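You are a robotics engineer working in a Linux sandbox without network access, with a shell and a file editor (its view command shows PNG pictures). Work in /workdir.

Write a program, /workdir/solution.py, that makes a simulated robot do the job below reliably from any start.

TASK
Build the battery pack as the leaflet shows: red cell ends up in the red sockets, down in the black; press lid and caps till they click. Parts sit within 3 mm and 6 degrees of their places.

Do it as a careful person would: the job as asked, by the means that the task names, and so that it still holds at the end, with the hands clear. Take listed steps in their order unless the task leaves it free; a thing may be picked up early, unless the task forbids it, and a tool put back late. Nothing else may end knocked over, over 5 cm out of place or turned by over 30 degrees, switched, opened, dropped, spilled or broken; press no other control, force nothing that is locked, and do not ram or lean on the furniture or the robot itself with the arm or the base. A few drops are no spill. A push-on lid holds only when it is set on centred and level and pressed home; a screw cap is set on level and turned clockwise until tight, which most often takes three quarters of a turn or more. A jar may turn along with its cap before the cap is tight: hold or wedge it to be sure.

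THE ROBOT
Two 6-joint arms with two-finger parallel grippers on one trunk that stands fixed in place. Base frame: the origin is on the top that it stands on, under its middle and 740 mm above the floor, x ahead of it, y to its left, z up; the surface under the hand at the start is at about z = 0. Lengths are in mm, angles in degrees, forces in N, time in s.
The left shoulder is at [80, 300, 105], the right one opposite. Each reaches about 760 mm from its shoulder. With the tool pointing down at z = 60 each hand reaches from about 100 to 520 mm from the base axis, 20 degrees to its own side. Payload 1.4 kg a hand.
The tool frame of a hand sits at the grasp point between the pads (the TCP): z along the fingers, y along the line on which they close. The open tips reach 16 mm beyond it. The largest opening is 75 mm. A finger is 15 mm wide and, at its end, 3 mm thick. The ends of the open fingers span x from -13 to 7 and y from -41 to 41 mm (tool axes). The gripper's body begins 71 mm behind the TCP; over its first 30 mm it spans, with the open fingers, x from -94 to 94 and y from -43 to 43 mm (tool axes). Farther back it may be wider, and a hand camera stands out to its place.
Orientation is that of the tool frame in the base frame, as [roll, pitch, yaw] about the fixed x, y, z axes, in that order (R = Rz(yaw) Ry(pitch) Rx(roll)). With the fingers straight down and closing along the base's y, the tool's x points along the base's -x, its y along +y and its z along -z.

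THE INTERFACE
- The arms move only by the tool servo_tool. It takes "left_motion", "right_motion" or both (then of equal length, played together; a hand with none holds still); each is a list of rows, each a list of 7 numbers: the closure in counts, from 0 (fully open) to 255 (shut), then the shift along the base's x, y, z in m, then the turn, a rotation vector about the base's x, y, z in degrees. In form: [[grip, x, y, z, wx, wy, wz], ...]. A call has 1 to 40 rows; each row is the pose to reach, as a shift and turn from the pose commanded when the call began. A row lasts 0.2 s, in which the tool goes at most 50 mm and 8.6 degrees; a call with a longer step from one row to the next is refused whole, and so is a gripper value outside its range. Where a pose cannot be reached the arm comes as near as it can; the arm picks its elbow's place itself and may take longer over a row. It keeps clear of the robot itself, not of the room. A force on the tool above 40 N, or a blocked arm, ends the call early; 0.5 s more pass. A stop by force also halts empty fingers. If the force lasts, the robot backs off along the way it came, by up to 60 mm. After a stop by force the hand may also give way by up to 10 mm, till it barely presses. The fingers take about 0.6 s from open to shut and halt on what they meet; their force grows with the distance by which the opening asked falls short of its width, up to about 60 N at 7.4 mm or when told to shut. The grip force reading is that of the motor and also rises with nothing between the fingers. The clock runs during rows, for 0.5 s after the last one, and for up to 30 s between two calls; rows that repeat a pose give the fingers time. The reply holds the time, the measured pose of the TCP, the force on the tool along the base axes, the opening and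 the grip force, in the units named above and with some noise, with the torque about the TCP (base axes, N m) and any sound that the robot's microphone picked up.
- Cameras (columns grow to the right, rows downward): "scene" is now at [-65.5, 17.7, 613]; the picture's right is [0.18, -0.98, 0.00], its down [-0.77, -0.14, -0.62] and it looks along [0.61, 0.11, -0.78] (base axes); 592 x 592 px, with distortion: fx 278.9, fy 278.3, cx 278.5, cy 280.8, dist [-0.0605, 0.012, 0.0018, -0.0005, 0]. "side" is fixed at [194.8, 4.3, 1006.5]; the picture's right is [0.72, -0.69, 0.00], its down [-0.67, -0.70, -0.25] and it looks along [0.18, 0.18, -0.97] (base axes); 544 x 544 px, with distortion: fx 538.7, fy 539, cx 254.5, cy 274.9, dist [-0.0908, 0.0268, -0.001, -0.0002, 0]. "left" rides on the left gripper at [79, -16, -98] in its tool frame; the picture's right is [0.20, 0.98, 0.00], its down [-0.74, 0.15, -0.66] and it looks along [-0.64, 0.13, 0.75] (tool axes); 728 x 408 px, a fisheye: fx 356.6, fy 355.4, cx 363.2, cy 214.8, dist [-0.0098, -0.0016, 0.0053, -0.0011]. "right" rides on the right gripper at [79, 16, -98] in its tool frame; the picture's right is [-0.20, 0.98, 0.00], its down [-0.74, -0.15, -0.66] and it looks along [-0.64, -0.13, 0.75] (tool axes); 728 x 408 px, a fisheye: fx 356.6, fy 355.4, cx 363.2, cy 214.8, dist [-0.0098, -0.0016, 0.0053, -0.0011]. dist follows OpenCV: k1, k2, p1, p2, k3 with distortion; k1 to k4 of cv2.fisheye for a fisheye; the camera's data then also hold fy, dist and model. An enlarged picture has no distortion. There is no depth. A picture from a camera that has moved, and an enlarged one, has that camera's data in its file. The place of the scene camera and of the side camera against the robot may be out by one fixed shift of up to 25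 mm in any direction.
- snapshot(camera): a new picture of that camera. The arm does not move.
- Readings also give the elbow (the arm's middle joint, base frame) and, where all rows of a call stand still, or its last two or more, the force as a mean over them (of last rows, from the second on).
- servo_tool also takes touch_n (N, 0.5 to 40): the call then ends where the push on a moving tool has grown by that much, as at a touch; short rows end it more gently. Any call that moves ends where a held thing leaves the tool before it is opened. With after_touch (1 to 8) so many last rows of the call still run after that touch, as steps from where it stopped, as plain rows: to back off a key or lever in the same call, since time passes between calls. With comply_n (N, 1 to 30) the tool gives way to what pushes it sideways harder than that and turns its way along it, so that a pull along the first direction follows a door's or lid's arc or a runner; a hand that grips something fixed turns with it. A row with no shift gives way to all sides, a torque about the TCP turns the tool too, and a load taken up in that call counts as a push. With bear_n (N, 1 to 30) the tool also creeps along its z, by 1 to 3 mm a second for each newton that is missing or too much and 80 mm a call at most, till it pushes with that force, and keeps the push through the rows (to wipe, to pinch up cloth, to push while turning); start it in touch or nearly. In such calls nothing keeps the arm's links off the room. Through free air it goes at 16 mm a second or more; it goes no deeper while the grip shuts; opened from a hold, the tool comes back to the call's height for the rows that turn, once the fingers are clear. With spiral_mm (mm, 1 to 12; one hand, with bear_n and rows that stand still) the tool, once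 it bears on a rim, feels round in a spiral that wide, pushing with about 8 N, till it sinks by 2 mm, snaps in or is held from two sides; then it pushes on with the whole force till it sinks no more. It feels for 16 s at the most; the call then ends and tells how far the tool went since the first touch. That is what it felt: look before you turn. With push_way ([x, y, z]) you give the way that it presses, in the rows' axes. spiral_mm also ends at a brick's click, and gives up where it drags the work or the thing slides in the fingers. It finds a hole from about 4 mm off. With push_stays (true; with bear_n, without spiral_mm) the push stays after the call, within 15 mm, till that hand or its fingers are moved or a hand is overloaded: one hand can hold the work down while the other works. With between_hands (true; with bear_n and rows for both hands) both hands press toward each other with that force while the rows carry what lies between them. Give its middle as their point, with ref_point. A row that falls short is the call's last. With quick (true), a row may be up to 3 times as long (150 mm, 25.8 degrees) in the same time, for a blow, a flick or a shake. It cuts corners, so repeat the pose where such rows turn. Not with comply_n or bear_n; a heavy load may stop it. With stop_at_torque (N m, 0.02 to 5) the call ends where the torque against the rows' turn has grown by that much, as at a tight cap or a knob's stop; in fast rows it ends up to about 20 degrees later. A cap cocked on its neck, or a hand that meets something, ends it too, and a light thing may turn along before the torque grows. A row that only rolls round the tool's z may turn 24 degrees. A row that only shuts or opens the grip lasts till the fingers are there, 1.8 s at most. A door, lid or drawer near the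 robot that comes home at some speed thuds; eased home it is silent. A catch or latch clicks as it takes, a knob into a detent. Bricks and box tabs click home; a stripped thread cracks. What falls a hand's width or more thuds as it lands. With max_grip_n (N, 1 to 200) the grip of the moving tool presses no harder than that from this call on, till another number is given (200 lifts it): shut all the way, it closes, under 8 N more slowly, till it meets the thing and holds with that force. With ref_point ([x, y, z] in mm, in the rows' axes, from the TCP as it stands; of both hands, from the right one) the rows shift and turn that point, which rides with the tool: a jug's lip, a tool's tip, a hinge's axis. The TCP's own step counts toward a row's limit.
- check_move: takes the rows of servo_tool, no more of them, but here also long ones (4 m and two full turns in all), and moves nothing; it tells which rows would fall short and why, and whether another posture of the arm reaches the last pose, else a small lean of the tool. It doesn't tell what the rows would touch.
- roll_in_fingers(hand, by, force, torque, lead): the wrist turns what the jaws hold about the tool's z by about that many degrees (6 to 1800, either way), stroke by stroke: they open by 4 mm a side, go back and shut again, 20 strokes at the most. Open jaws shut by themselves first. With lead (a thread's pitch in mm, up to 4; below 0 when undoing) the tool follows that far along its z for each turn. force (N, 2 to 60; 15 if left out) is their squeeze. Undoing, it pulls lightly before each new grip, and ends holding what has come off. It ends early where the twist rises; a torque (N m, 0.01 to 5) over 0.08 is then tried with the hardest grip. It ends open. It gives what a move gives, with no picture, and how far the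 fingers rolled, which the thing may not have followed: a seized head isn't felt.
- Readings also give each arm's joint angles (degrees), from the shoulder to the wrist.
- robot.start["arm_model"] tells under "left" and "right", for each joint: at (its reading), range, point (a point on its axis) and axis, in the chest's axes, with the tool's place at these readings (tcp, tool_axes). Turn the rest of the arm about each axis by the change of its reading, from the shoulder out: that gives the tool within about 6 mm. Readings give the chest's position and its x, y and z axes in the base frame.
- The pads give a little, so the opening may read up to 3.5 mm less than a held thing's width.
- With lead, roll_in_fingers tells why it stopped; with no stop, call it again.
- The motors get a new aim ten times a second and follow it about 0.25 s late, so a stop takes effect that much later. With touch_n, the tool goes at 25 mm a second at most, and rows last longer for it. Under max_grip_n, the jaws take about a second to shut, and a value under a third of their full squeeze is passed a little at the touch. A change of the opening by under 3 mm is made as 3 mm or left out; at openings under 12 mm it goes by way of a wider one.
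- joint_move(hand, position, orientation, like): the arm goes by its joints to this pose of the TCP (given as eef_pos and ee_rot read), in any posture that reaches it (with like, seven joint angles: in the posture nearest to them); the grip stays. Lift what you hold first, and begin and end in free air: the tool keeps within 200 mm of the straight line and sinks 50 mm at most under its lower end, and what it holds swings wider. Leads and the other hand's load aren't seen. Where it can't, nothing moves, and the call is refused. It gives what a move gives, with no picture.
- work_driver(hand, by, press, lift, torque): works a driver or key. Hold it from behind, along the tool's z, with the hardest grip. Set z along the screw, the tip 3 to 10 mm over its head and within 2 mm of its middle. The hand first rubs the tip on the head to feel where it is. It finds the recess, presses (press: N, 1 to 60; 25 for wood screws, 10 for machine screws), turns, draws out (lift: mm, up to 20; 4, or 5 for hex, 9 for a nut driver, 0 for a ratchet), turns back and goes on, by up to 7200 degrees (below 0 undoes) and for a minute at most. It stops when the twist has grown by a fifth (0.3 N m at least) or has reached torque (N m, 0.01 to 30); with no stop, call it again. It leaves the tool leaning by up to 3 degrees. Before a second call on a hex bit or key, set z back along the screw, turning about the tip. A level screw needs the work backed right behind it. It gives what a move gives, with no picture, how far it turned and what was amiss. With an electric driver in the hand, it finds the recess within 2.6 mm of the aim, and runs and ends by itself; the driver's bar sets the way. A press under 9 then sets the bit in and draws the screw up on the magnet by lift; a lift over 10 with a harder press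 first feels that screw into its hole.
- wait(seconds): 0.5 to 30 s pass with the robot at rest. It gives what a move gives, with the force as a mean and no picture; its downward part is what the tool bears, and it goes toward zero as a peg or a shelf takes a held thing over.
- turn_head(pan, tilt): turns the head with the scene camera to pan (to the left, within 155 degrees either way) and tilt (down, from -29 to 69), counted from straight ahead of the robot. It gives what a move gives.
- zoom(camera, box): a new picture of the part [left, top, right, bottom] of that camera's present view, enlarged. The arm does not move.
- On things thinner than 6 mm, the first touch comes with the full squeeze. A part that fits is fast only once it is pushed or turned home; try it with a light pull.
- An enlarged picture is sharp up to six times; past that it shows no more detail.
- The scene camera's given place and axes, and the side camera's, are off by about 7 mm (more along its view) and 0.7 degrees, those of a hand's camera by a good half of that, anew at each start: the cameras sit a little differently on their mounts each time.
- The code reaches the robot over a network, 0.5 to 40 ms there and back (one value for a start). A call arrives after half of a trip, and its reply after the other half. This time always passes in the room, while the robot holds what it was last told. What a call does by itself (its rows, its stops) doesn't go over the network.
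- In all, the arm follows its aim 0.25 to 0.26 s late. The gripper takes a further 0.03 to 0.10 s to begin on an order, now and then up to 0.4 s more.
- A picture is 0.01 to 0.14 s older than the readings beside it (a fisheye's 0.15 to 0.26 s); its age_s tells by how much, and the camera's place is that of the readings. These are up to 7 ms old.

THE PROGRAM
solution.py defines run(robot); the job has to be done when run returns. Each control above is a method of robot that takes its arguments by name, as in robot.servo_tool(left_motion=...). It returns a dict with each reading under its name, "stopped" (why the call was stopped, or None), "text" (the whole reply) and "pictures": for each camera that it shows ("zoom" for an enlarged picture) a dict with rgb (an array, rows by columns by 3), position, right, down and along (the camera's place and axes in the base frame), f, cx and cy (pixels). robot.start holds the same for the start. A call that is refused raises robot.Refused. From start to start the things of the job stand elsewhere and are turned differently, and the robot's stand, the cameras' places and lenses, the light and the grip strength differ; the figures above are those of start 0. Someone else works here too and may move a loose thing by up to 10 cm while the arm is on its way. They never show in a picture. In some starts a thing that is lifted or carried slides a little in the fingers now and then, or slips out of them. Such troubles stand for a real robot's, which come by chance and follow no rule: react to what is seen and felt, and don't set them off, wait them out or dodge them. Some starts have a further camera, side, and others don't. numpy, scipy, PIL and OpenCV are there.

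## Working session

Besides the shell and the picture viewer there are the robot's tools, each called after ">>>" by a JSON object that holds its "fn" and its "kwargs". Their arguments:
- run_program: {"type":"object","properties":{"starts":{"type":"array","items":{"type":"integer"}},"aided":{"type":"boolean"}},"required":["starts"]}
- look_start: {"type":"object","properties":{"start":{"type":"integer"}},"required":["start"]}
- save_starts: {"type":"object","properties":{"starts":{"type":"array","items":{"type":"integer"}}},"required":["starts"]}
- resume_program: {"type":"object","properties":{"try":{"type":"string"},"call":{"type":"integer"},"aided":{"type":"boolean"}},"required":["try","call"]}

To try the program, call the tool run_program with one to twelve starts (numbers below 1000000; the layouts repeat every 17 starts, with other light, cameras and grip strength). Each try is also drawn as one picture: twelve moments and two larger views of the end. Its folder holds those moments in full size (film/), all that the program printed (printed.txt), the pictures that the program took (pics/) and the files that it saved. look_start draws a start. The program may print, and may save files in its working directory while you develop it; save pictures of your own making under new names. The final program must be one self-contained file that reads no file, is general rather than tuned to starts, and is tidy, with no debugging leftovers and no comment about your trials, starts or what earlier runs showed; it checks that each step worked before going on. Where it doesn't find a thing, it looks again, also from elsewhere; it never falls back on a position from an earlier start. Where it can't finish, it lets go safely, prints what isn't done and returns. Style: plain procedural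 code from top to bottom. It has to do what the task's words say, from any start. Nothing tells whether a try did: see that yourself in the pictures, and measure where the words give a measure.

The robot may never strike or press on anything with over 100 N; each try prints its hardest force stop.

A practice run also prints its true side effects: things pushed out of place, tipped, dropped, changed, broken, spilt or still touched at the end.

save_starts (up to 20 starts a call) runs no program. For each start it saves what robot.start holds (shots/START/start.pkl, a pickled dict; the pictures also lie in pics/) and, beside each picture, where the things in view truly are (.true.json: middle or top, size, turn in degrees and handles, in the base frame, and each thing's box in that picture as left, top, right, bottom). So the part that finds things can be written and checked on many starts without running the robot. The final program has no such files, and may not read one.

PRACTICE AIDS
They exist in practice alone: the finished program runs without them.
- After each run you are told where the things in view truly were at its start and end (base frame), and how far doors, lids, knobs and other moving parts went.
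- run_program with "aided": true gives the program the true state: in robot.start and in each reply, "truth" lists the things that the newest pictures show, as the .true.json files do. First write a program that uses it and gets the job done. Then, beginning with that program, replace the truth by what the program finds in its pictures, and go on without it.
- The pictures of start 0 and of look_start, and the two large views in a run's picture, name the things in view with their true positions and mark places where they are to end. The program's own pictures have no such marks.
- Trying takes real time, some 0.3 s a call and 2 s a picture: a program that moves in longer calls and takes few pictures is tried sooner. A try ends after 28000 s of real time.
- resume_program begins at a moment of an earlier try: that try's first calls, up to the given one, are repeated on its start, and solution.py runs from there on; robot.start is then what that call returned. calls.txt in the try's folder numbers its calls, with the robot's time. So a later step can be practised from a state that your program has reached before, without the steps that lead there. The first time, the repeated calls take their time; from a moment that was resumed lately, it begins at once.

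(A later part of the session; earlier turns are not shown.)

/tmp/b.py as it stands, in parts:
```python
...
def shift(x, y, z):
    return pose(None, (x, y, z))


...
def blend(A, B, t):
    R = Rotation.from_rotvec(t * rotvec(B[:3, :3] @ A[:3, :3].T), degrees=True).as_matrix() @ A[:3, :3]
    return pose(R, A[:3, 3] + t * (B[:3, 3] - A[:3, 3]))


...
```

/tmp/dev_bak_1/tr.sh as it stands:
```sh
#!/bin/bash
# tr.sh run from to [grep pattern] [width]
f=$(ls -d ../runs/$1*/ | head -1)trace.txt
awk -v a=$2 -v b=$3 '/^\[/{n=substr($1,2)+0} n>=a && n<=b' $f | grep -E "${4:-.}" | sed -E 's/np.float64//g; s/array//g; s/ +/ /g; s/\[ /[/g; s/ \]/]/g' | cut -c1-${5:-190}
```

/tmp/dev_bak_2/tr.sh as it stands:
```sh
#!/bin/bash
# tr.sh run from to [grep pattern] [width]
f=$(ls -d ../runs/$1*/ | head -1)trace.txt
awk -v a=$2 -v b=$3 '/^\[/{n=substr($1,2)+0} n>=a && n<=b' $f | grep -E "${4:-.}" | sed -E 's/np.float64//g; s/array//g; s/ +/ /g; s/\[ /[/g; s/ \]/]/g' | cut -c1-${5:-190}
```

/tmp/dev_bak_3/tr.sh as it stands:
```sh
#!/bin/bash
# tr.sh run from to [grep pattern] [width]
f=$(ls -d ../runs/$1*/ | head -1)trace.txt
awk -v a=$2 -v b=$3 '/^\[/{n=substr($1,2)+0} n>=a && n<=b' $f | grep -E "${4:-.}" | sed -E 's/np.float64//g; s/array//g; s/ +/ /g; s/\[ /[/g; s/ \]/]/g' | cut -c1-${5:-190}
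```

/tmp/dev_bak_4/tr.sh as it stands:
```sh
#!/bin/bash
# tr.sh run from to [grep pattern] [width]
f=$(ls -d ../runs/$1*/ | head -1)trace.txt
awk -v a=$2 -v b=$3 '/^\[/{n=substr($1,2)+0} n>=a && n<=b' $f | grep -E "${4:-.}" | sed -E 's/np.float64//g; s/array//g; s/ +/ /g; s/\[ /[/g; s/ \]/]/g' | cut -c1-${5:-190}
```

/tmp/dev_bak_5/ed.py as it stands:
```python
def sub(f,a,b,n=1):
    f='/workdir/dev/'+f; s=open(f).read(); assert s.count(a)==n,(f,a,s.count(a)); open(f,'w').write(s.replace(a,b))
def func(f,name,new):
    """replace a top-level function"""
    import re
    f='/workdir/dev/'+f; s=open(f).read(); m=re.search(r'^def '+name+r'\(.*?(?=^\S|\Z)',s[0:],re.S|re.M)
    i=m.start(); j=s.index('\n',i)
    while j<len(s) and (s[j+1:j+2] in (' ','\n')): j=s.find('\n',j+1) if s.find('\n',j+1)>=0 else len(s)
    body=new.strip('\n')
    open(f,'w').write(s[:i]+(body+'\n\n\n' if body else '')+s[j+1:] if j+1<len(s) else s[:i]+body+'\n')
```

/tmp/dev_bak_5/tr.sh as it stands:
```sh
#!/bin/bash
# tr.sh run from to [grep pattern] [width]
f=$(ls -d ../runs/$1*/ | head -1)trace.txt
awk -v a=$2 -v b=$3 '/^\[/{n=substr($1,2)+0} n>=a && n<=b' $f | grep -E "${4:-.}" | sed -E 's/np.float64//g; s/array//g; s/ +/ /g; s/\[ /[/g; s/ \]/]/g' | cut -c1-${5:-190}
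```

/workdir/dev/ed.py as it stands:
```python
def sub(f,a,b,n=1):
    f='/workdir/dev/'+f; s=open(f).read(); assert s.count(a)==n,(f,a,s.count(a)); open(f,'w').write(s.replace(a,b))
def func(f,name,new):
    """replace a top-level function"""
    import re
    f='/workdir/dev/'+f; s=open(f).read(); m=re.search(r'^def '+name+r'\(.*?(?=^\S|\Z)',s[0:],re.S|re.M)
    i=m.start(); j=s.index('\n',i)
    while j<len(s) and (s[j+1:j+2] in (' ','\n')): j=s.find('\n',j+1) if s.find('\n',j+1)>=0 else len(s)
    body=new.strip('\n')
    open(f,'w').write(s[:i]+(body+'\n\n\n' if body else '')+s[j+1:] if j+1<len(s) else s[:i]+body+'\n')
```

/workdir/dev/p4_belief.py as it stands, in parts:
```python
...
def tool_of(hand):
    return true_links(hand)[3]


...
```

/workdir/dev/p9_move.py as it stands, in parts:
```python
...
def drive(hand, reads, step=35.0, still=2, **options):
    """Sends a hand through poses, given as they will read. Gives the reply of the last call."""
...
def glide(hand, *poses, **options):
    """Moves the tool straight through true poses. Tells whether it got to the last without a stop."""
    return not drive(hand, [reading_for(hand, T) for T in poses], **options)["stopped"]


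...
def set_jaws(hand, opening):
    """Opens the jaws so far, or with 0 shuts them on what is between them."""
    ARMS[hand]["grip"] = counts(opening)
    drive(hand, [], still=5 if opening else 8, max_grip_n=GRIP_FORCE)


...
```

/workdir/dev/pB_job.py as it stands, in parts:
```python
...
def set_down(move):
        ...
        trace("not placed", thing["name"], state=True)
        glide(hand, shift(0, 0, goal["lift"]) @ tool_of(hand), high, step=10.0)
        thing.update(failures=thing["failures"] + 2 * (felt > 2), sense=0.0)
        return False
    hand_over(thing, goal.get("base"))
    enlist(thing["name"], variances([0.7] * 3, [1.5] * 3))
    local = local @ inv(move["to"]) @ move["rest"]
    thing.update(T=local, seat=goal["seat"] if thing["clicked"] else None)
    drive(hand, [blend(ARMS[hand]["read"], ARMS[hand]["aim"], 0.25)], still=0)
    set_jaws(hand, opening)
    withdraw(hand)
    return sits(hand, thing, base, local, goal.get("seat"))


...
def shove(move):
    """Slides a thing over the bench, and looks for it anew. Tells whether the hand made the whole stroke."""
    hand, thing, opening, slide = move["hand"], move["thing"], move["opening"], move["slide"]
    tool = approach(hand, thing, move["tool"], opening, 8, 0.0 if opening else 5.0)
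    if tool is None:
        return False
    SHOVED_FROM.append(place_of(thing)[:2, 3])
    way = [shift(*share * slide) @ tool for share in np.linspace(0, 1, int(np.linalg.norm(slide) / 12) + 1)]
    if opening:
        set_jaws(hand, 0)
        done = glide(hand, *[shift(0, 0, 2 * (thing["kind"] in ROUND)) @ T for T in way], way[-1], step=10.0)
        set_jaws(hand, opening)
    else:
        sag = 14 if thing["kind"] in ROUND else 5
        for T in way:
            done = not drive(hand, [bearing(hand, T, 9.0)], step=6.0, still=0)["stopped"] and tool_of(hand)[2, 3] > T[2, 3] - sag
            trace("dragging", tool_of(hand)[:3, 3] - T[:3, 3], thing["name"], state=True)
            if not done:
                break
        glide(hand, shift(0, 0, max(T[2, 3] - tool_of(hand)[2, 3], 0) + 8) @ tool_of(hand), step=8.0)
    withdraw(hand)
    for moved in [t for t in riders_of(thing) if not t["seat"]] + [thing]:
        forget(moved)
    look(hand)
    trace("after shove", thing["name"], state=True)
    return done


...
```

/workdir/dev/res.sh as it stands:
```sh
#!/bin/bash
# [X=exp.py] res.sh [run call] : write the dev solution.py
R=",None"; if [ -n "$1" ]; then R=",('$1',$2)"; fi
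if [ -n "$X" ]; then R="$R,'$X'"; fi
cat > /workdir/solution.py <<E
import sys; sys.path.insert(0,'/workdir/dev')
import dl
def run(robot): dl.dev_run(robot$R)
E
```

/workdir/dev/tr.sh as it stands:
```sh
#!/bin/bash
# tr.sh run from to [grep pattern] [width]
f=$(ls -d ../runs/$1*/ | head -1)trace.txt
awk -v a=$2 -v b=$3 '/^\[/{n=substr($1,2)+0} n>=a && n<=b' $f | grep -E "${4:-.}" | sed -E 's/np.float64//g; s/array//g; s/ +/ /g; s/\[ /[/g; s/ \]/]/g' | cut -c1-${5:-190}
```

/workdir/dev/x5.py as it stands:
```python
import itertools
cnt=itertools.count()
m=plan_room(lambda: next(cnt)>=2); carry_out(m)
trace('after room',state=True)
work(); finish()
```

>>> {"fn": "resume_program", "kwargs": {"try": "034_start423", "call": 501, "aided": true}}

```text
start 423: the program ran to its end; ended at 1279 s after 230 calls; force stops 0; side effects: none; picture: runs/039_start423/film.png
truly, at the start (base frame, mm): cell holder middle [279.0, 345.0, 48.0], turned 146.0 degrees; pack cell middle [417.0, 384.0, 33.0], turned 179.0 degrees; pack cell middle [495.0, 500.0, 33.0], turned -35.0 degrees; pack cell middle [452.0, 283.0, 33.0], turned 150.0 degrees; pack cell middle [247.0, 194.0, 33.0], turned -176.0 degrees; pack cell middle [626.0, 431.0, 38.0], turned -141.0 degrees; pack cell middle [573.0, 440.0, 38.0], turned -141.0 degrees; pack cell middle [545.0, 417.0, 38.0], turned -141.0 degrees; pack cell middle [542.0, 363.0, 38.0], turned -141.0 degrees; contact bridge middle [155.0, 235.0, 12.0], turned 10.0 degrees; contact bridge middle [168.0, -52.0, 12.0], turned 108.0 degrees; contact bridge middle [351.0, 95.0, 12.0], turned 20.0 degrees; contact bridge middle [131.0, 31.0, 12.0], turned -95.0 degrees; balancer board middle [418.0, 161.0, 7.0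], turned 38.0 degrees; pack lid middle [354.0, 559.0, 5.0], turned -147.0 degrees; red terminal cap middle [360.0, 203.0, 9.0], turned -118.0 degrees
truly, at the end (base frame, mm): cell holder middle [285.0, 353.0, 48.0], turned 150.0 degrees; pack cell middle [309.0, 360.0, 40.0], turned 135.0 degrees; pack cell middle [250.0, 394.0, 40.0], turned -67.0 degrees; pack cell middle [280.0, 377.0, 40.0], turned 117.0 degrees; pack cell middle [339.0, 343.0, 40.0], turned -146.0 degrees; pack cell middle [232.0, 363.0, 40.0], turned -87.0 degrees; pack cell middle [262.0, 346.0, 40.0], turned 179.0 degrees; pack cell middle [291.0, 329.0, 40.0], turned 168.0 degrees; pack cell middle [320.0, 312.0, 40.0], turned -159.0 degrees; contact bridge middle [241.0, 379.0, 75.0], turned -30.0 degrees; contact bridge middle [271.0, 361.0, 75.0], turned -30.0 degrees; contact bridge middle [329.0, 327.0, 75.0], turned 150.0 degrees; contact bridge middle [300.0, 345.0, 75.0], turned -30.0 degrees; balancer board middle [192.0, 407.0, 35.0], turned -30.0 degrees; pack lid middle [285.0, 353.0, 92.0], turned 150.0 degrees; red terminal cap middle [387.0, 314.0, 36.0], turned 1.0 degrees
The pack is built.
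calls 731 real 416 clock 1278.7
```

```bash
cd /workdir/dev; ./tr.sh 039_start423 501 560 "MOVE\|forget\|after\|TRUTH\|survey\|peeked\|found\|not " 200 | head -50
```

```text
(no output)
```

```bash
cd /workdir/dev; grep -v "sight\|picture\|fingers\|absent\|again\|route" ../runs/039_start423/trace.txt | head -40 | cut -c1-220
```

```text
[501] MOVE left holder None [276.91 344.51   0.21] slide [22.5  38.97  0.  ] tilt 10
[502] drive left rows 5 off [-0.27  0.14  0.03] [-0.69 -0.47  0.64] F [ 1.2 -0.6  1.5] w 56.1 {'max_grip_n': 30.0}  
[504] drive left rows 27 off [0.11 0.22 0.11] [-0.64 -0.08  0.71] F [0.9 1.3 0.9] w 56.1   
[505]   capsense red_cap 0.14 0.4
[506] drive left rows 3 off [ 0.02  0.24 -0.05] [-0.    0.29  0.45] F [ 2.3 -0.1  1.3] w 56.1   
[507]   capsense red_cap 0.16 0.44
[508] drive left rows 3 off [-0.08  0.16 -0.21] [-0.33  0.01  0.96] F [-0.1  0.7  1.3] w 56.1   
[509]   capsense red_cap 0.19 0.5
[509] before touching holder
    TRUTH holder err [0.  0.  0.7] true [279.0, 345.0, 48.0] tilt 0
[510] drive left rows 3 off [-0.1   0.14 -0.19] [-0.31  0.12  0.79] F [1.4 0.  0.6] w 56.1   
[511] drive left rows 3 off [-0.03  0.22 -0.23] [ 0.09 -0.25 -0.71] F [0.2 0.8 1. ] w 56.1   
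[512] drive left rows 6 off [-0.11  0.16 -0.31] [ 0.72  0.07 -0.67] F [0.9 1.7 0.5] w 56.1 {'touch_n': 20.0}  
[513] drive left rows 8 off [ 0.32  0.05 -0.05] [ 1.02 -0.03 -0.77] F [-0.3  0.8  0. ] w 25.7 {'max_grip_n': 30.0}  
[514] drive left rows 10 off [-5.79  2.71  1.92] [-12.25 -19.99   0.97] F [-5.8 -7.8  4.9] w 25.7   
[515] drive left rows 5 off [-3.18  1.56  0.88] [ -6.95 -11.49  -0.23] F [-1.9 -4.2  2.1] w 56.1 {'max_grip_n': 30.0}  
[516] drive left rows 6 off [0.03 0.18 0.29] [ 0.83 -1.37 -1.43] F [-1.   0.  -1.6] w 55.9   
[516] forget holder [276.86 344.57   0.21]
[517] after shove holder
    TRUTH holder none | cell none | cell none | cell none | cell none | cell none | cell none | cell none | cell none | bridge none | bridge none | bridge none | bridge none | board none
[517] after room
    TRUTH holder none | cell none | cell none | cell none | cell none | cell none | cell none | cell none | cell none | bridge none | bridge none | bridge none | bridge none | board none
[518] drive left rows 24 off [-0.15  0.13 -0.  ] [-0.29  0.23 -1.36] F [ 2.1 -0.8  1.6] w 55.9   
[520]   slots [0.03 0.   0.54]
[520] guess holder [283.96 353.84   0.  ] area [15123.35 14361.43  7808.  ] edges [0.53 0.58 0.59] colour [0.79 0.78 0.78] shown [0.86 0.87 0.88]
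[520] adopt holder [283.92 353.85  -0.  ] 0.59 114 None
[520] survey {}
    TRUTH lid err [ 6.6  3.5 -0.1] true [354.0, 559.0, 5.0] tilt 0
[520] peeked {}
    TRUTH lid err [ 6.6  3.5 -0.1] true [354.0, 559.0, 5.0] tilt 0
[521] drive left rows 19 off [-0.01 -0.06  0.43] [-0.21 -0.69 -1.07] F [0.8 0.2 1.5] w 55.9   
[522]   slots [0.72 0.89 0.66]
[522] inspected holder left True
    TRUTH holder err [0.  0.  0.5] true [286.0, 353.0, 48.0] tilt 0
[523] drive left rows 7 off [-0.09  0.32  0.41] [-0.47 -0.61 -1.11] F [ 0.   0.4 -0.5] w 55.9   
[524]   slots [0.93 0.69 0.67]
[524] inspected board left True
    TRUTH board err [ 2.7  0.1 -1.5] true [193.0, 407.0, 35.0] tilt 3
[524] plan lid rounds 44 moves 1 cost 2.1 [1.0, 1.2]
[524] MOVE left lid None [351.74 558.94  -0.13] -> lid at (0, 0) [283.46 352.97  86.83] tilt 10 10 grasp [-1.74  0.   20.35]
```

```bash
cd /workdir/dev; cat p9_move.py
```

```text
# ---------------------------------------------------------------- moving the arms

ROBOT = {}
FOLDED = np.array([0.0, -20.0, 78.0, 75.0, 0.0, 0.0])
GRIP_FORCE = 30.0
GIVE = np.array([0.14, 0.14, 0.14, 3.0, 3.0, 3.0])  # degrees for each N m


def call(control, **arguments):
    reply = getattr(ROBOT["robot"], control)(**arguments)
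    if "left_eef_pos" in reply:
        NOW.update(reply)
        for hand in HANDS:
            note_pose(hand, pose_of(hand, reply))
    if named(NOW["fitting"]) and any(sound in str(reply.get("heard")) for sound in ("snap", "click")):
        named(NOW["fitting"])["clicked"] = True
    return reply


def counts(opening):
    return float(np.clip(255 * (1 - opening / 75), 0, 255))


def posture_of(hand):
    return backward(hand, ARMS[hand]["read"])[0]


def servo(hand, rows, options):
    """Plays rows of shifts (mm) and turns. A row out of reach counts as a stop, and a stretched arm is drawn in a little."""
    rows = [[ARMS[hand]["grip"], *map(float, row * [1e-3, 1e-3, 1e-3, 1, 1, 1])] for row in rows]
    reply = call("servo_tool", **{hand + "_motion": rows}, **options)
    if "out of reach" not in reply["text"]:
        return reply
    if "stretched" in reply["text"]:
        x, y = 0.006 * unit(FOOT[hand][:2] - ARMS[hand]["read"][:2, 3])
        reply = call("servo_tool", **{hand + "_motion": [[ARMS[hand]["grip"], float(x), float(y), 0, 0, 0, 0]] * 3})
    return dict(reply, stopped="out of reach")


def drive(hand, reads, step=35.0, still=2, **options):
    """Sends a hand through poses, given as they will read. Gives the reply of the last call."""
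    arm = ARMS[hand]
    way = [arm["aim"]]
    for T in reads:
        distance, degrees = gap(way[-1], T)
        n = int(max(distance / step, degrees / 6.5)) + 1
        way += [blend(way[-1], T, (i + 1) / n) for i in range(n)]
    way += [way[-1]] * still
    for first in range(0, len(way) - 1, 25):
        A, part, before = way[first], way[first + 1:first + 26], arm["read"]
        rows = [np.r_[T[:3, 3] - A[:3, 3], rotvec(T[:3, :3] @ A[:3, :3].T)] for T in part]
        reply = servo(hand, rows, options)
        passed = [T for T in part if not reply["stopped"] and min(gap(T, E)[0] for E in (A, part[-1])) > 3]
        for turned in np.diff(backward(hand, np.array([before] + passed + [arm["read"]]))[0], axis=0):
            arm["lash"] = np.clip(arm["lash"] + np.where(np.abs(turned) > 0.04, turned / 0.15, 0), -1, 1)
        if reply["stopped"]:
            break
    arm["aim"] = arm["read"] if reply["stopped"] else way[-1]
    trace("drive", hand, "rows", len(way) - 1, "off", untwist(arm["read"] @ inv(way[-1]))[3:], arm["read"][:3, 3] - way[-1][:3, 3], "F", force_on(hand), "w", NOW[hand + "_grip_width"], options or "", reply["stopped"] or "", reply.get("heard", ""))
    return reply


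def trim(hand):
    """In free air: takes most of what the tool falls short of its aim as lasting, so that the next move makes up for it."""
    arm = ARMS[hand]
    arm["aim"] = blend(arm["aim"], arm["read"], np.clip(gap(arm["aim"], arm["read"])[0] / 3, 0.5, 0.9))


def force_on(hand):
    return np.array(NOW[hand + "_ft_force"], float)


def glide(hand, *poses, **options):
    """Moves the tool straight through true poses. Tells whether it got to the last without a stop."""
    return not drive(hand, [reading_for(hand, T) for T in poses], **options)["stopped"]


def settle(hand, T, within=0.5):
    """Brings the tool to a true pose and makes up for where it falls short. Tells whether it met nothing."""
    for _ in range(4):
        distance, degrees = gap(tool_of(hand), T)
        if distance < within and degrees < within:
            break
        trim(hand)
        if not glide(hand, T, step=15.0) or np.linalg.norm(force_on(hand)) > 16:
            return False
    return True


def bearing(hand, T, force):
    """The aim at which the soft joints make the fingertips, held up at the true pose T, bear straight down with a force."""
    read = reading_for(hand, T)
    q = backward(hand, read)[0]
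    J, push = joint_axes(hand, q)[0], -force * EZ
    torque = (np.degrees(J[:3]).T @ push + J[3:].T @ np.cross(apply(read, [0, 0, 16]), push)) / 1000
    return forward(hand, q + GIVE * torque)


def set_jaws(hand, opening):
    """Opens the jaws so far, or with 0 shuts them on what is between them."""
    ARMS[hand]["grip"] = counts(opening)
    drive(hand, [], still=5 if opening else 8, max_grip_n=GRIP_FORCE)


def jaws_of(hand):
    return max(NOW[hand + "_grip_width"], 0.0)


def swing_to(hand, way):
    """Moves an arm through postures."""
    length = resampled(way, 2)[1]
    return not drive(hand, forward(hand, resampled(way, int(length / 2.2) + 3)[0][1:]))["stopped"]


def travel(hand, posture):
    """Takes an arm to a posture by a clear way; the other arm is parked first."""
    other = HANDS[1 - HANDS.index(hand)]
    if not ARMS[other]["parked"] and not park(other):
        return False
    ARMS[hand]["parked"] = False
    way = route(hand, posture, jaws_of(hand))
    return way is not None and swing_to(hand, way)


def park(hand):
    if not ARMS[hand]["parked"]:
        way = route(hand, ARMS[hand]["park"], jaws_of(hand))
        ARMS[hand]["parked"] = way is not None and swing_to(hand, way)
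    return ARMS[hand]["parked"]


def fold_arms():
    """Draws both hands up and back, out of the head's view."""
    for hand in HANDS:
        here = posture_of(hand)
        ARMS[hand]["park"] = FOLDED + here * [1, 0, 0, 0, 0, 0]
        ARMS[hand]["parked"] = swing_to(hand, np.array([here, ARMS[hand]["park"]]))


def spread_arms():
    """Parks each arm swung outward, as far as there is room for it."""
    for hand in HANDS:
        here = posture_of(hand)
        for swing in (50, 35, 20):
            goal = FOLDED + [-SIGN[hand] * swing, 0, 0, 0, 0, 0]
            if clearance(hand, np.linspace(here, goal, 12), hand_balls(hand, 75), obstacles(hand))[0].min() > 50:
                ARMS[hand].update(park=goal, parked=swing_to(hand, np.array([here, goal])))
                break


def over(hand, T, opening, rises):
    """The first pose, back along the tool and up from T, that is in reach and has a clear straight way down to T."""
    balls, solids = loaded_balls(hand, opening), obstacles(hand)
    best, most = T, -np.inf
    for back, up in rises:
        high = shift(0, 0, up) @ T @ shift(0, 0, -back)
        Q, room = postures(hand, np.array([blend(T, high, t) for t in (0.25, 0.5, 0.75, 1)]))
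        clear = np.min(clearance(hand, Q, balls, solids, 20.0)[0] - [0, 3, 7, 12])
        if room.min() > 1 and clear > most + 1:
            best, most = high, min(clear, 1)
    return best
```

```bash
cd /workdir/dev; python - <<'E'
from ed import *
sub('pB_job.py','''way[-1], step=10.0)
        set_jaws(hand, opening)
''','''way[-1], step=10.0)
        short = (way[-1] - tool_of(hand))[:3, 3] * [1, 1, 0]
        if done and np.linalg.norm(short) > 6:
            done = glide(hand, shift(*short) @ way[-1], step=6.0)
            ease_off(hand)
        set_jaws(hand, opening)
''')
sub('pB_job.py','''    drive(hand, [blend(ARMS[hand]["read"], ARMS[hand]["aim"], 0.25)], still=0)
''','''    ease_off(hand)
''')
sub('p9_move.py','''def force_on(hand):''','''def ease_off(hand):
    """In touch: takes the aim back toward where the tool is, so that the hand won't spring when it lets go."""
    drive(hand, [blend(ARMS[hand]["read"], ARMS[hand]["aim"], 0.25)], still=0)


def force_on(hand):''')
E
X=x5.py ./res.sh 034_start419 649
```

```text
(no output)
```

>>> {"fn": "resume_program", "kwargs": {"try": "034_start419", "call": 649, "aided": true}}

```text
start 419: the program ran to its end; ended at 1362 s after 176 calls; force stops 0; side effects: none; picture: runs/040_start419/film.png
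truly, at the start (base frame, mm): cell holder middle [387.0, -267.0, 48.0], turned -46.0 degrees; pack cell middle [192.0, -382.0, 33.0], turned -9.0 degrees; pack cell middle [466.0, -226.0, 33.0], turned 140.0 degrees; pack cell middle [178.0, -204.0, 33.0], turned -1.0 degrees; pack cell middle [264.0, 13.0, 33.0], turned -69.0 degrees; pack cell middle [185.0, 8.0, 38.0], turned -55.0 degrees; pack cell middle [173.0, -45.0, 38.0], turned -55.0 degrees; pack cell middle [194.0, -74.0, 38.0], turned -55.0 degrees; pack cell middle [248.0, -80.0, 38.0], turned -55.0 degrees; contact bridge middle [560.0, -631.0, 12.0], turned -166.0 degrees; contact bridge middle [517.0, -391.0, 12.0], turned 103.0 degrees; contact bridge middle [452.0, -481.0, 12.0], turned -159.0 degrees; contact bridge middle [704.0, -480.0, 12.0], turned -88.0 degrees; balancer board middle [638.0, -376.0, 7.0], turned -65.0 degrees; pack lid middle [261.0, -320.0, 5.0], turned -45.0 degrees; red terminal cap middle [480.0, -164.0, 9.0], turned 36.0 degrees
truly, at the end (base frame, mm): cell holder middle [423.0, -336.0, 48.0], turned -45.0 degrees; pack cell middle [374.0, -313.0, 40.0], turned 19.0 degrees; pack cell middle [423.0, -361.0, 40.0], turned 93.0 degrees; pack cell middle [399.0, -337.0, 40.0], turned -42.0 degrees; pack cell middle [447.0, -385.0, 40.0], turned -163.0 degrees; pack cell middle [448.0, -336.0, 40.0], turned -178.0 degrees; pack cell middle [424.0, -312.0, 40.0], turned 166.0 degrees; pack cell middle [400.0, -288.0, 40.0], turned -154.0 degrees; pack cell middle [472.0, -360.0, 40.0], turned 108.0 degrees; contact bridge middle [411.0, -325.0, 75.0], turned -46.0 degrees; contact bridge middle [459.0, -373.0, 75.0], turned 135.0 degrees; contact bridge middle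 [435.0, -349.0, 75.0], turned -45.0 degrees; contact bridge middle [387.0, -300.0, 75.0], turned -45.0 degrees; balancer board middle [500.0, -414.0, 35.0], turned -45.0 degrees; pack lid middle [423.0, -336.0, 92.0], turned -45.0 degrees; red terminal cap middle [335.0, -273.0, 36.0], turned 30.0 degrees
The pack is built.
calls 825 real 306 clock 1361.6
```

```bash
cd /workdir/dev; grep -v "sight\|picture\|fingers\|absent\|again\|route\|capsense\|slots" ../runs/040_start419/trace.txt | head -44 | cut -c1-180
```

```text
[649] MOVE right holder None [ 380.4  -265.94    0.33] slide [ 42.5  -73.61   0.  ] tilt 15
[650] drive right rows 5 off [0.24 0.02 0.25] [0.91 1.47 0.74] F [ 0.7  0.8 -0.9] w 55.8 {'max_grip_n': 30.0}  
[652] drive right rows 45 off [ 0.25 -0.01  0.08] [-0.59 -0.06 -1.66] F [-2.5 -1.5 -1.3] w 55.8   
[654] drive right rows 4 off [ 0.4  -0.19  0.13] [-0.4   0.72 -0.56] F [-0.2 -0.2  0.9] w 55.8   
[656] drive right rows 3 off [ 0.27 -0.23  0.  ] [-1.39  0.83  0.3 ] F [-0.3 -0.1  1.3] w 55.8   
[657] before touching holder
    TRUTH holder err [0.  0.  0.8] true [387.0, -267.0, 48.0] tilt 0
[658] drive right rows 3 off [ 0.01 -0.1   0.13] [ 1.68  0.39 -0.44] F [-1.8 -0.6 -0.8] w 55.8   
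[659] drive right rows 3 off [-0.02 -0.01  0.12] [ 1.32 -0.47 -0.45] F [1.6 1.7 0. ] w 55.8   
[660] drive right rows 3 off [-0.02 -0.01  0.22] [ 0.53  0.13 -0.39] F [2.3 0.5 1. ] w 55.8   
[661] drive right rows 3 off [-0.03  0.01  0.08] [ 0.69 -0.53 -0.55] F [2.1 1.1 0.8] w 55.8   
[662] drive right rows 6 off [-0.07  0.11 -0.04] [ 0.9  -0.66  1.84] F [-1.1 -0.2  0.2] w 55.8 {'touch_n': 20.0}  
[663] drive right rows 8 off [-0.2   0.25  0.01] [ 0.4  -0.96  1.14] F [-0.7 -0.3 -0.5] w 39.6 {'max_grip_n': 30.0}  
[664] drive right rows 18 off [4.23 3.25 0.57] [-13.29  13.43   1.07] F [-6.8  6.   3.4] w 39.6   
[665] drive right rows 6 off [4.72 3.88 0.61] [-17.78  14.57   0.85] F [-6.5  7.2  3.9] w 39.6   
[666] drive right rows 1 off [1.53 1.03 0.19] [-5.34  4.54  0.81] F [5.9 1.  4.4] w 39.6   
[667] drive right rows 5 off [ 0.26  0.78 -0.03] [-3.14  1.14  0.01] F [-2.3  0.2  0.5] w 55.4 {'max_grip_n': 30.0}  
[668] drive right rows 5 off [0.12 0.12 0.  ] [ 0.53 -1.25 -0.6 ] F [-0.5 -0.6 -0.9] w 55.4   
[668] forget holder [ 380.39 -265.92    0.32]
[669] guess holder [ 387.51 -304.35    0.01] area [2181.81] edges [0.19] colour [0.14] shown [0.64]
[669] guess holder [ 387.51 -304.35    0.01] area [2181.81] edges [0.19] colour [0.14] shown [0.64]
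[669] after shove holder
    TRUTH holder none | cell none | cell none | cell none | cell none | cell none | cell none | cell none | cell none | bridge none | bridge none | bridge none | bridge none | boar
[669] after room
    TRUTH holder none | cell none | cell none | cell none | cell none | cell none | cell none | cell none | cell none | bridge none | bridge none | bridge none | bridge none | boar
[671] drive right rows 27 off [ 0.13 -0.16 -0.28] [ 1.01 -0.93  0.24] F [ 0.3 -0.7 -0.2] w 55.4   
[673] guess holder [ 393.41 -311.66    0.03] area [4486.77 3621.57] edges [0.4  0.33] colour [0.26 0.31] shown [1. 1.]
[677] guess holder [ 393.49 -311.51    0.05] area [4587.46] edges [0.41] colour [0.26] shown [1.]
[677] guess holder [648.75  90.12  -0.01] area [1953.27 1691.37] edges [0. 0.] colour [0.29 0.3 ] shown [0.26 0.26]
[677] guess holder [ 393.36 -311.55    0.02] area [4581.86 4555.34] edges [0.79 0.41] colour [0.48 0.47] shown [0.57 0.6 ]
[677] adopt holder [ 393.42 -311.58    0.  ] 0.79 179 None
[677] survey {}
    TRUTH cell 8 err [ 24.6 -24.   -0.4] true [374.0, -313.0, 40.0] tilt 0 | cell 4 err [ 23.3 -23.6  -0.4] true [423.0, -361.0, 40.0] tilt 0 | cell 6 err [ 23.3 -24.2  -0.4] true 
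[677] peeked {}
    TRUTH cell 8 err [ 24.6 -24.   -0.4] true [374.0, -313.0, 40.0] tilt 0 | cell 4 err [ 23.3 -23.6  -0.4] true [423.0, -361.0, 40.0] tilt 0 | cell 6 err [ 23.3 -24.2  -0.4] true 
[677] plan red_cap rounds 325 moves 2 cost 11.8 [1.3, 1.0, 2.2, 2.2]
[677] MOVE right red_cap None [ 472.72 -162.63    8.94] -> None [ 359.99 -449.99    9.05] tilt 0 0 grasp [12.5  0.   3. ]
[678] drive right rows 5 off [ 0.09 -0.1  -0.45] [ 0.71 -1.23  0.24] F [ 0.2  0.6 -0.5] w 28.1 {'max_grip_n': 30.0}  
[680] drive right rows 50 off [ 0.24 -0.25 -0.22] [-0.45 -0.35  0.45] F [-2.  -1.  -0.1] w 28.1   
[682] drive right rows 3 off [ 0.46 -0.16 -0.39] [-1.17 -1.08 -0.1 ] F [ 1.  -0.5  1.1] w 28.1   
[684] drive right rows 3 off [ 0.58 -0.25 -0.29] [-1.14 -0.86  0.76] F [-0.7 -0.2  1.6] w 28.1   
[685] before touching red_cap
    TRUTH cell 8 err [ 24.6 -24.1  -0.4] true [374.0, -313.0, 40.0] tilt 0 | cell 4 err [ 23.3 -23.6  -0.4] true [423.0, -361.0, 40.0] tilt 0 | cell 6 err [ 23.3 -24.2  -0.4] true 
[686] drive right rows 3 off [-0.2  -0.11  0.07] [-0.28  0.92 -1.5 ] F [-3.3 -1.8 -0.3] w 28.1   
```

```bash
cd /workdir/dev; grep  "MOVE\|forget\|adopt\|guess holder\|inspected\|not " ../runs/040_start419/trace.txt | tail -n +9 | cut -c1-150 | head -30; cat p6_find.py
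```

```text
[677] adopt holder [ 393.42 -311.58    0.  ] 0.79 179 None
[677] MOVE right red_cap None [ 472.72 -162.63    8.94] -> None [ 359.99 -449.99    9.05] tilt 0 0 grasp [12.5  0.   3. ]
[691] MOVE right red_cap right [ 473.25 -163.41   19.89] -> None [ 359.99 -449.99    9.05] tilt 180 0 grasp [13.78 -0.03  4.24]
[714] MOVE right red_cap None [ 359.61 -449.81    8.57] -> red cap at (-107, -18) [ 330.   -273.06   37.01] tilt 44 45 grasp [ 8.84  0.   11.84]
[725] MOVE right red_cap right [ 360.45 -451.26   20.85] -> red cap at (-107, -18) [ 330.55 -272.85   36.89] tilt 134 45 grasp [ 8.84  0.04 10.22]
[749] MOVE press red_cap
[767] MOVE right black_cap None [ 268.67 -485.52    8.8 ] -> black cap at (-107, 18) [ 355.43 -247.25   36.68] tilt 44 45 grasp [ 8.84  0.   11.84]
[779] MOVE right black_cap right [ 271.62 -485.6    18.62] -> black cap at (-107, 18) [ 355.43 -247.26   36.68] tilt 134 45 grasp [ 8.02  0.03 11.47]
[805] MOVE press black_cap


# ---------------------------------------------------------------- finding things anywhere in a picture

KIT = dict(leaflet=1, holder=1, rack=1, lid=1, stand=1, cell=8, bridge=4, board=1, red_cap=1, black_cap=1)
MAIN_PAINT = dict(leaflet="white", holder="grey", rack="wood", lid="orange", stand="wood", cell="teal",
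                  bridge="yellow", board="green", red_cap="red", black_cap="black")
GRID = dict(leaflet=25, holder=10, rack=8, lid=7, stand=6, cell=3.5, bridge=4.5, board=5, red_cap=3.5, black_cap=3.5)
UP, OVER, SIDE, END = np.eye(4), turn(EX, 180), turn(EY, 90), turn(EX, 90)
LYING = dict(leaflet=[(UP, 360)], holder=[(UP, 360)], rack=[(UP, 180)], stand=[(UP, 180)], board=[(SIDE, 360), (OVER, 180)],
             lid=[(UP, 180), (OVER, 180), (END, 360)], cell=[(UP, 0), (OVER, 0), (SIDE, 360)],
             bridge=[(UP, 180), (OVER, 180), (SIDE, 360), (END, 360)],
             red_cap=[(SIDE, 360), (UP, 0), (OVER, 0)], black_cap=[(SIDE, 360), (UP, 0), (OVER, 0)])
FIXTURES = ("leaflet", "holder", "rack", "stand")
WALL_BEHIND, STAND_FLOOR = 225.0, 6.0
BARE = np.zeros((130, 200), bool)
GHOSTS = []


def with_riders(kind, T):
    """A lost thing at a pose, and all that was seated on it."""
    return [(SHAPES[kind], T)] + [(SHAPES[thing["kind"]], T @ thing["T"]) for thing in ASIDE if thing["on"] == kind]


def skin_of(kind):
    """Points spread evenly over a thing, with their normals and paints."""
    form = SHAPES[kind]
    found, up = [], shift(0, 0, 1e5)
    size = np.ptp(form["points"], axis=0)
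    spacing = np.sqrt(2 * size @ np.roll(size, 1) / 500)
    for way in np.vstack([np.eye(3), -np.eye(3)]):
        u, v = np.roll(way, 1), np.roll(way, 2)
        a, b = np.mgrid[-form["radius"]:form["radius"]:spacing, -form["radius"]:form["radius"]:spacing].reshape(2, -1, 1)
        eye = apply(up, form["middle"] + 2e4 * way)
        d = unit(a * u + b * v - 2e4 * way)
        depth, paint, body, normal = cast(with_riders(kind, up), eye, d)
        found.append(np.c_[apply(inv(up), eye + d * depth[:, None]), normal, paint][(body >= 0) & (normal @ way > 0.7)])
    found = np.random.default_rng(0).permutation(np.vstack(found))
    return dict(points=found[:, :3], normals=found[:, 3:6], paints=found[:, 6].astype(int), area=spacing ** 2)


SKINS = {kind: skin_of(kind) for kind in SHAPES}


def resting(kind, R):
    """The pose in which a thing, turned so, rests on the bench with its middle over the origin."""
    if kind in ("leaflet", "holder"):
        return R
    middle = apply(R, SHAPES[kind]["middle"])
    return shift(-middle[0], -middle[1], -apply(R, SHAPES[kind]["points"])[:, 2].min()) @ R


def lacking(kind):
    return KIT[kind] - sum(thing["kind"] == kind for thing in THINGS + ASIDE)


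def bench_cells(points):
    return tuple(np.clip((points[..., :2] + [250, 1000]) // 10, 0, np.array(BARE.shape) - 1).astype(int).T)


def within_work(points):
    """Within reach of an arm, and not behind the wall."""
    ok = np.hypot(points[..., 0] - 60, np.abs(points[..., 1]) - 300) < 880
    if named("leaflet"):
        ok &= apply(inv(place_of(named("leaflet"))), points)[..., 0] > -WALL_BEHIND
    return ok


def bench_room(points):
    """How far points lie inside the edge of the bench, as far as it has been seen."""
    cells = np.argwhere(BARE) * 10.0 + [-245, -995]
    if len(cells) < 500:
        return np.full(len(points), 1e3)
    sides = ConvexHull(cells).equations
    return -(points[:, :2] @ sides[:, :2].T + sides[:, 2]).max(1)


def votes_of(pic):
    """For a thinned picture: how far each pixel speaks for each paint (-1 to 1; 0 where it is hidden or explained)."""
    C, scene, step = eye_of(pic), whole_scene(), pic["step"]
    colours = pic["colours"][::step, ::step]
    h, w = colours.shape[:2]
    px = np.mgrid[:h, :w][::-1].reshape(2, -1).T * step
    d = rays(pic, px) @ C[:3, :3].T
    ground = on_level(pic, C, px, 0)
    useful = in_picture(pic, px, 2) & (within_work(ground) | within_work(on_level(pic, C, px, min(260, C[2, 3] / 2))))
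    body = np.full(h * w, len(scene))
    body[useful] = cast(scene, C[:3, 3], d[useful])[2]
    body = body.reshape(h, w)
    z = np.linalg.norm((colours[:, :, None] - COLOURS[:, :3]) / COLOURS[:, 3:], axis=-1)
    plain = z[..., [PAINT[p] for p in ("table", "grey", "black", "red", "teal", "yellow", "orange", "green", "wood")]]
    votes = np.clip(np.minimum(np.minimum(4 - z, z[..., :1] - z), plain.min(-1, keepdims=True) + 2 - z), -1, 1)
    votes = np.maximum(votes, np.where(z[..., :1] > 5, -0.4, -1))
    known = cv2.dilate((body >= len(THINGS)).astype(np.uint8), np.ones((5, 5), np.uint8)) > 0
    for number, thing in enumerate(THINGS):
        if np.any(body == number):
            own = np.unique(SKINS[thing["kind"]]["paints"])
            own = own[own != PAINT["any"]]
            near = cv2.dilate((body == number).astype(np.uint8), np.ones((5, 5), np.uint8)) > 0
            known |= near & ((votes[..., own].max(-1) > -0.3) | (thing["kind"] == "leaflet"))
    votes[known] = 0
    votes[..., PAINT["any"]] = 0
    bare = ((body < 0) & (z[..., 0] < 2.5)).astype(np.uint8)
    return dict(votes=votes, known=known, ground=ground, px=px, bare=cv2.erode(bare, np.ones((3, 3), np.uint8)) > 0)


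def note_bare(votes):
    """Adds to the map of the bare bench what a picture shows of it."""
    _, labels, sizes, _ = cv2.connectedComponentsWithStats(cv2.dilate(votes["bare"].astype(np.uint8), np.ones((3, 3), np.uint8)))
    large = np.isin(labels, 1 + np.flatnonzero(sizes[1:, 4] > 0.15 * sizes[1:, 4].max(initial=0)))
    ground = votes["ground"][(large & votes["bare"]).ravel()]
    BARE[bench_cells(ground[within_work(ground)])] = True


def rate(pic, votes, kind, T, most=150):
    """For many poses: the area that speaks for the thing, that as a share of the area in view, and the share in view."""
    skin, C = SKINS[kind], eye_of(pic)
    k = np.flatnonzero(skin["paints"] != PAINT["any"])
    area, k = skin["area"] * max(len(k) / most, 1), k[:most]
    M = (inv(C) @ T).astype(np.float32)
    P = skin["points"][k].astype(np.float32) @ M[:, :3, :3].transpose(0, 2, 1) + M[:, None, :3, 3]
    weight = np.maximum(-np.einsum("tij,nj,ti->tn", M[:, :3, :3], skin["normals"][k], unit(M[:, :3, 3]), optimize=True), 0)
    h, w = votes["known"].shape
    u, v = np.moveaxis(np.clip(np.rint(project(pic, P) / pic["step"]), 0, [w - 1, h - 1]).astype(int), -1, 0)
    total, shown = np.sum(weight * votes["votes"][v, u, skin["paints"][k]], 1), np.sum(weight * ~votes["known"][v, u], 1)
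    return total * area, total / np.maximum(shown, 1e-6), shown / np.maximum(weight.sum(1), 1e-6)


def flats(x, y, yaw):
    T = np.tile(np.eye(4), (len(x), 1, 1))
    T[:, :3, :3], T[:, 0, 3], T[:, 1, 3] = spin(2, yaw), x, y
    return T


def seeds_of(pic, votes, kind, height):
    """Places on a grid near which the picture shows the main paint of a thing, and nothing known."""
    shown = (votes["votes"][..., PAINT[MAIN_PAINT[kind]]] > 0.5).astype(np.uint8)
    shown = cv2.morphologyEx(shown, cv2.MORPH_OPEN, np.ones((2, 2), np.uint8))
    points = on_level(pic, eye_of(pic), votes["px"][shown.ravel() > 0], height) if shown.any() else np.zeros((0, 3))
    points = points[within_work(points) & (np.linalg.norm(points - eye_of(pic)[:3, 3], axis=1) < 4 * pic["f"])]
    points = points[(bench_room(points) > -10) | (kind == "leaflet")]
    return np.unique(np.rint(points[:, :2] / GRID[kind]), axis=0) * GRID[kind]


def best_turns(pic, votes, kind, rest, period, seeds):
    """Tries a resting thing at many places, turned every way, and gives the poses that go best with the colours."""
    rng, found = np.random.default_rng(0), []
    pitch = np.clip(np.degrees(1.5 * GRID[kind] / SHAPES[kind]["radius"]), 8, 20)
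    seeds, yaws = seeds[rng.permutation(len(seeds))[:900]], np.arange(0, max(period, 1), pitch)
    tried = np.c_[np.repeat(seeds, len(yaws), 0), np.tile(yaws, len(seeds))]
    score = np.concatenate([rate(pic, votes, kind, flats(*part.T) @ rest, 70)[0]
                            for part in np.array_split(tried, len(tried) // 4000 + 1)]) if len(seeds) else np.zeros(1)
    while score.max() > 0 and len(found) < 2 + 2 * KIT[kind]:
        best = tried[score.argmax()]
        score[(np.linalg.norm(tried[:, :2] - best[:2], axis=1) < 3 * GRID[kind]) & (np.abs(wrap(tried[:, 2] - best[2])) < 60)] = 0
        for spread in (0.8, 0.4, 0.2):
            near = best + spread * rng.normal(size=(40, 3)) * [GRID[kind], GRID[kind], pitch * (period > 0)]
            best = near[np.argsort(-rate(pic, votes, kind, flats(*near.T) @ rest, 400)[0])[:4]].mean(0)
        found.append(flat(*best) @ rest)
    return found


def guesses(pic, votes, kind):
    """The poses, at rest on the bench, on the holder or the rack, or in a hole of either, that the colours speak for."""
    found, form, small = [], SHAPES[kind], kind not in FIXTURES
    blocks = packed(whole_scene()[:len(THINGS)] + [(STANDS, UP)])
    for floor in (0.0, DECK - 1.5) if small else (0.0,):
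        for number, (R, period) in enumerate(LYING[kind][2:] if floor and kind == "cell" else LYING[kind]):
            rest = resting(kind, R)
            rest = shift(*-apply(rest, form["middle"])[:2], floor) @ rest
            seeds = seeds_of(pic, votes, kind, DECK if kind == "holder" else apply(rest, form["middle"])[2])
            if floor and len(seeds):
                seeds = seeds[distances(at_height(seeds, 19)[:, None], 0.0, blocks) < -2]
            for T in best_turns(pic, votes, kind, rest, period, seeds):
                inside = distances(at_height(apply(T, [form["middle"]])[:, :2], floor + 6)[None], 0.0, blocks)[0] < -2
                found += [] if inside else [(T, 1.0 if number == 0 and not floor else 0.7)]
    if kind == "cell" and named("rack"):
        found += [(place_of(named("rack")) @ shift(x, y, 37.5) @ R, 1.5) for x, y in RACK_HOLES for R in (UP, OVER)]
    if kind == "board" and named("stand"):
        found.append((place_of(named("stand")) @ shift(0, 0, STAND_FLOOR), 1.5))
    if kind != "black_cap" and named("holder"):
        found += [(place_of(named("holder")) @ seat["T"], 1.5) for seat in open_seats() if seat["kind"] == kind]
    return found


def rest_spread(kind, T):
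    """How well the pose of a thing is known from its resting alone. Hard by another thing it may lean on that."""
    low = apply(T, SKINS[kind]["points"])
    leans = kind not in FIXTURES and any(
        other["on"] is None and other["kind"] not in ("leaflet", "rack")
        and np.min(np.linalg.norm(low[:, None, :2] - apply(other["T"], SKINS[other["kind"]]["points"][:250])[:, :2], axis=-1)) < 3
        for other in THINGS if np.linalg.norm(other["T"][:2, 3] - T[:2, 3]) < 200)
    height, tilt = (2.5, 5.0) if leans else (0.3, 1.0) if kind in ("board", "leaflet") or low[:, 2].min() > 3 else (0.2, 0.25)
    return variances(300, 300, height, tilt, tilt, 100)


def fit_guess(pic, kind, T):
    """Fits a thing that is only supposed to be at T. Gives its pose and how much of its outline was found."""
    scene, parts, form, C = whole_scene(), with_riders(kind, T), SHAPES[kind], eye_of(pic)
    F = shift(*apply(T, form["middle"]))
    cov = np.minimum(rest_spread(kind, T), variances([0.6 * GRID[kind]] * 3, [np.degrees(0.8 * GRID[kind] / form["radius"])] * 3))
    H = inv(lever(F)) @ eye_slopes(pic)
    cov += H @ BELIEF["cov"] @ H.T * np.outer(*[[0, 0, 1, 1, 1, 0]] * 2)
    seen = fit(pic, C, scene + parts, [len(scene) + i for i in range(len(parts))], F, cov)
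    return (T, 0.0) if seen is None or seen["count"] < 10 else (seen["move"] @ T, seen["share"])


def outline_needed(kind, T, usual):
    """The share of its outline that a find has to show: more where one has proved false, and for the black cap,
    for which any dark spot may pass."""
    if NOW["wary"] and any(k == kind and np.linalg.norm(p - T[:3, 3]) < 25 for k, p in GHOSTS):
        return 0.8
    return 0.5 if kind in FIXTURES else 0.7 if NOW["wary"] and kind == "black_cap" else usual


def find_in(pic, kinds, in_view=0.6, outline=0.7):
    """Adds the lacking things of these kinds that a picture shows: such a share of each in view, and of its outline found."""
    votes = None
    for kind in kinds:
        if lacking(kind) <= 0:
            continue
        votes = votes or votes_of(pic)
        options = guesses(pic, votes, kind)
        while options and lacking(kind) > 0:
            votes = votes or votes_of(pic)
            poses = np.array([T for T, _ in options])
            area, share, shown = rate(pic, votes, kind, poses, 400)
            area *= np.array([weight for _, weight in options]) * (share > 0.2) * (shown > in_view)
            if area.max() <= 0:
                break
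            middles = poses[:, :3, :3] @ SHAPES[kind]["middle"] + poses[:, :3, 3]
            sights = unit(middles - eye_of(pic)[:3, 3])
            apart = np.linalg.norm(np.cross(sights, middles[area.argmax()] - eye_of(pic)[:3, 3]), axis=1)
            rivals = [i for i in np.argsort(-area)[:12] if apart[i] < 2.5 * GRID[kind] and area[i] > 0.5 * area.max()][:4]
            fitted = [fit_guess(pic, kind, poses[i]) for i in rivals]
            colour = rate(pic, votes, kind, np.array([T for T, _ in fitted]), 400)[1]
            merit = [edges + c + 0.5 * area[i] / area.max() for (_, edges), c, i in zip(fitted, colour, rivals)]
            best = int(np.argmax(merit))
            T, edges = fitted[best]
            trace("guess", kind, T[:3, 3], "area", area[rivals], "edges", np.array([e for _, e in fitted]), "colour", colour, "shown", shown[rivals])
            if edges > outline_needed(kind, T, outline) and colour[best] > 0.15:
                adopt(pic, kind, T, poses[rivals[best]])
                votes = None
            options = [option for i, option in enumerate(options) if i not in rivals and area[i] > 0]


def adopt(pic, kind, T, rest):
    """Takes a thing that was fitted at T, resting as in the pose rest, into what is believed."""
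    cov = rest_spread(kind, rest)
    thing = add_thing(kind, T, variances([4] * 3, [6] * 3))
    if kind == "holder":
        THINGS.extend(ASIDE)
        ASIDE.clear()
        SKINS[kind] = skin_of(kind)
    seen = examine(pic, thing)
    if seen is None or seen["share"] < 0.4:
        return forget(thing)
    enlist(thing["name"], variances([300] * 3, [100] * 3))
    correct(seen["H"], seen["info"], seen["pull"])
    up = thing["T"][:3, :3] @ rest[2, :3]
    off = np.r_[0, 0, rest[2, 3] - thing["T"][2, 3], np.degrees(np.cross(up, EZ))]
    info = inv(cov) * np.diag([0, 0, 1, 1, 1, 0])
    correct(np.eye(len(BELIEF["cov"]))[BELIEF["rows"][thing["name"]]], info, info @ off)
    thing["sure"] = kind == "leaflet" or (seen["share"] > 0.7 and seen["count"] > 25)
    for other in [t for t in THINGS if t["on"] is None and t["kind"] not in FIXTURES and kind in ("holder", "rack")]:
        if distances(at_height([other["T"][:2, 3]], 10)[None], 0.0, packed([(SHAPES[kind], thing["T"])]))[0] < 8:
            forget(other)
    for seat in open_seats() if named("holder") else ():
        if seat["kind"] == kind and misfit(thing, place_of(named("holder")) @ seat["T"]) < 1:
            hand_over(thing, "holder")
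            thing["seat"] = seat["name"]
    trace("adopt", thing["name"], place_of(thing)[:3, 3], round(seen["share"], 2), round(seen["count"]), thing["seat"])


def misfit(thing, T):
    """How far a thing is from a pose, as a share of what still counts as being there."""
    P, middle, kind = place_of(thing), SHAPES[thing["kind"]]["middle"], thing["kind"]
    distance = np.linalg.norm(apply(P, middle) - apply(T, middle))
    degrees = max(angle(P[:3, 2], T[:3, 2]), (kind not in ROUND) * (90 - abs(90 - angle(P[:3, 0], T[:3, 0]))))
    return max(distance / 5, degrees / 25) if kind in CAPS else max(distance / 3.5, degrees / 7)
```

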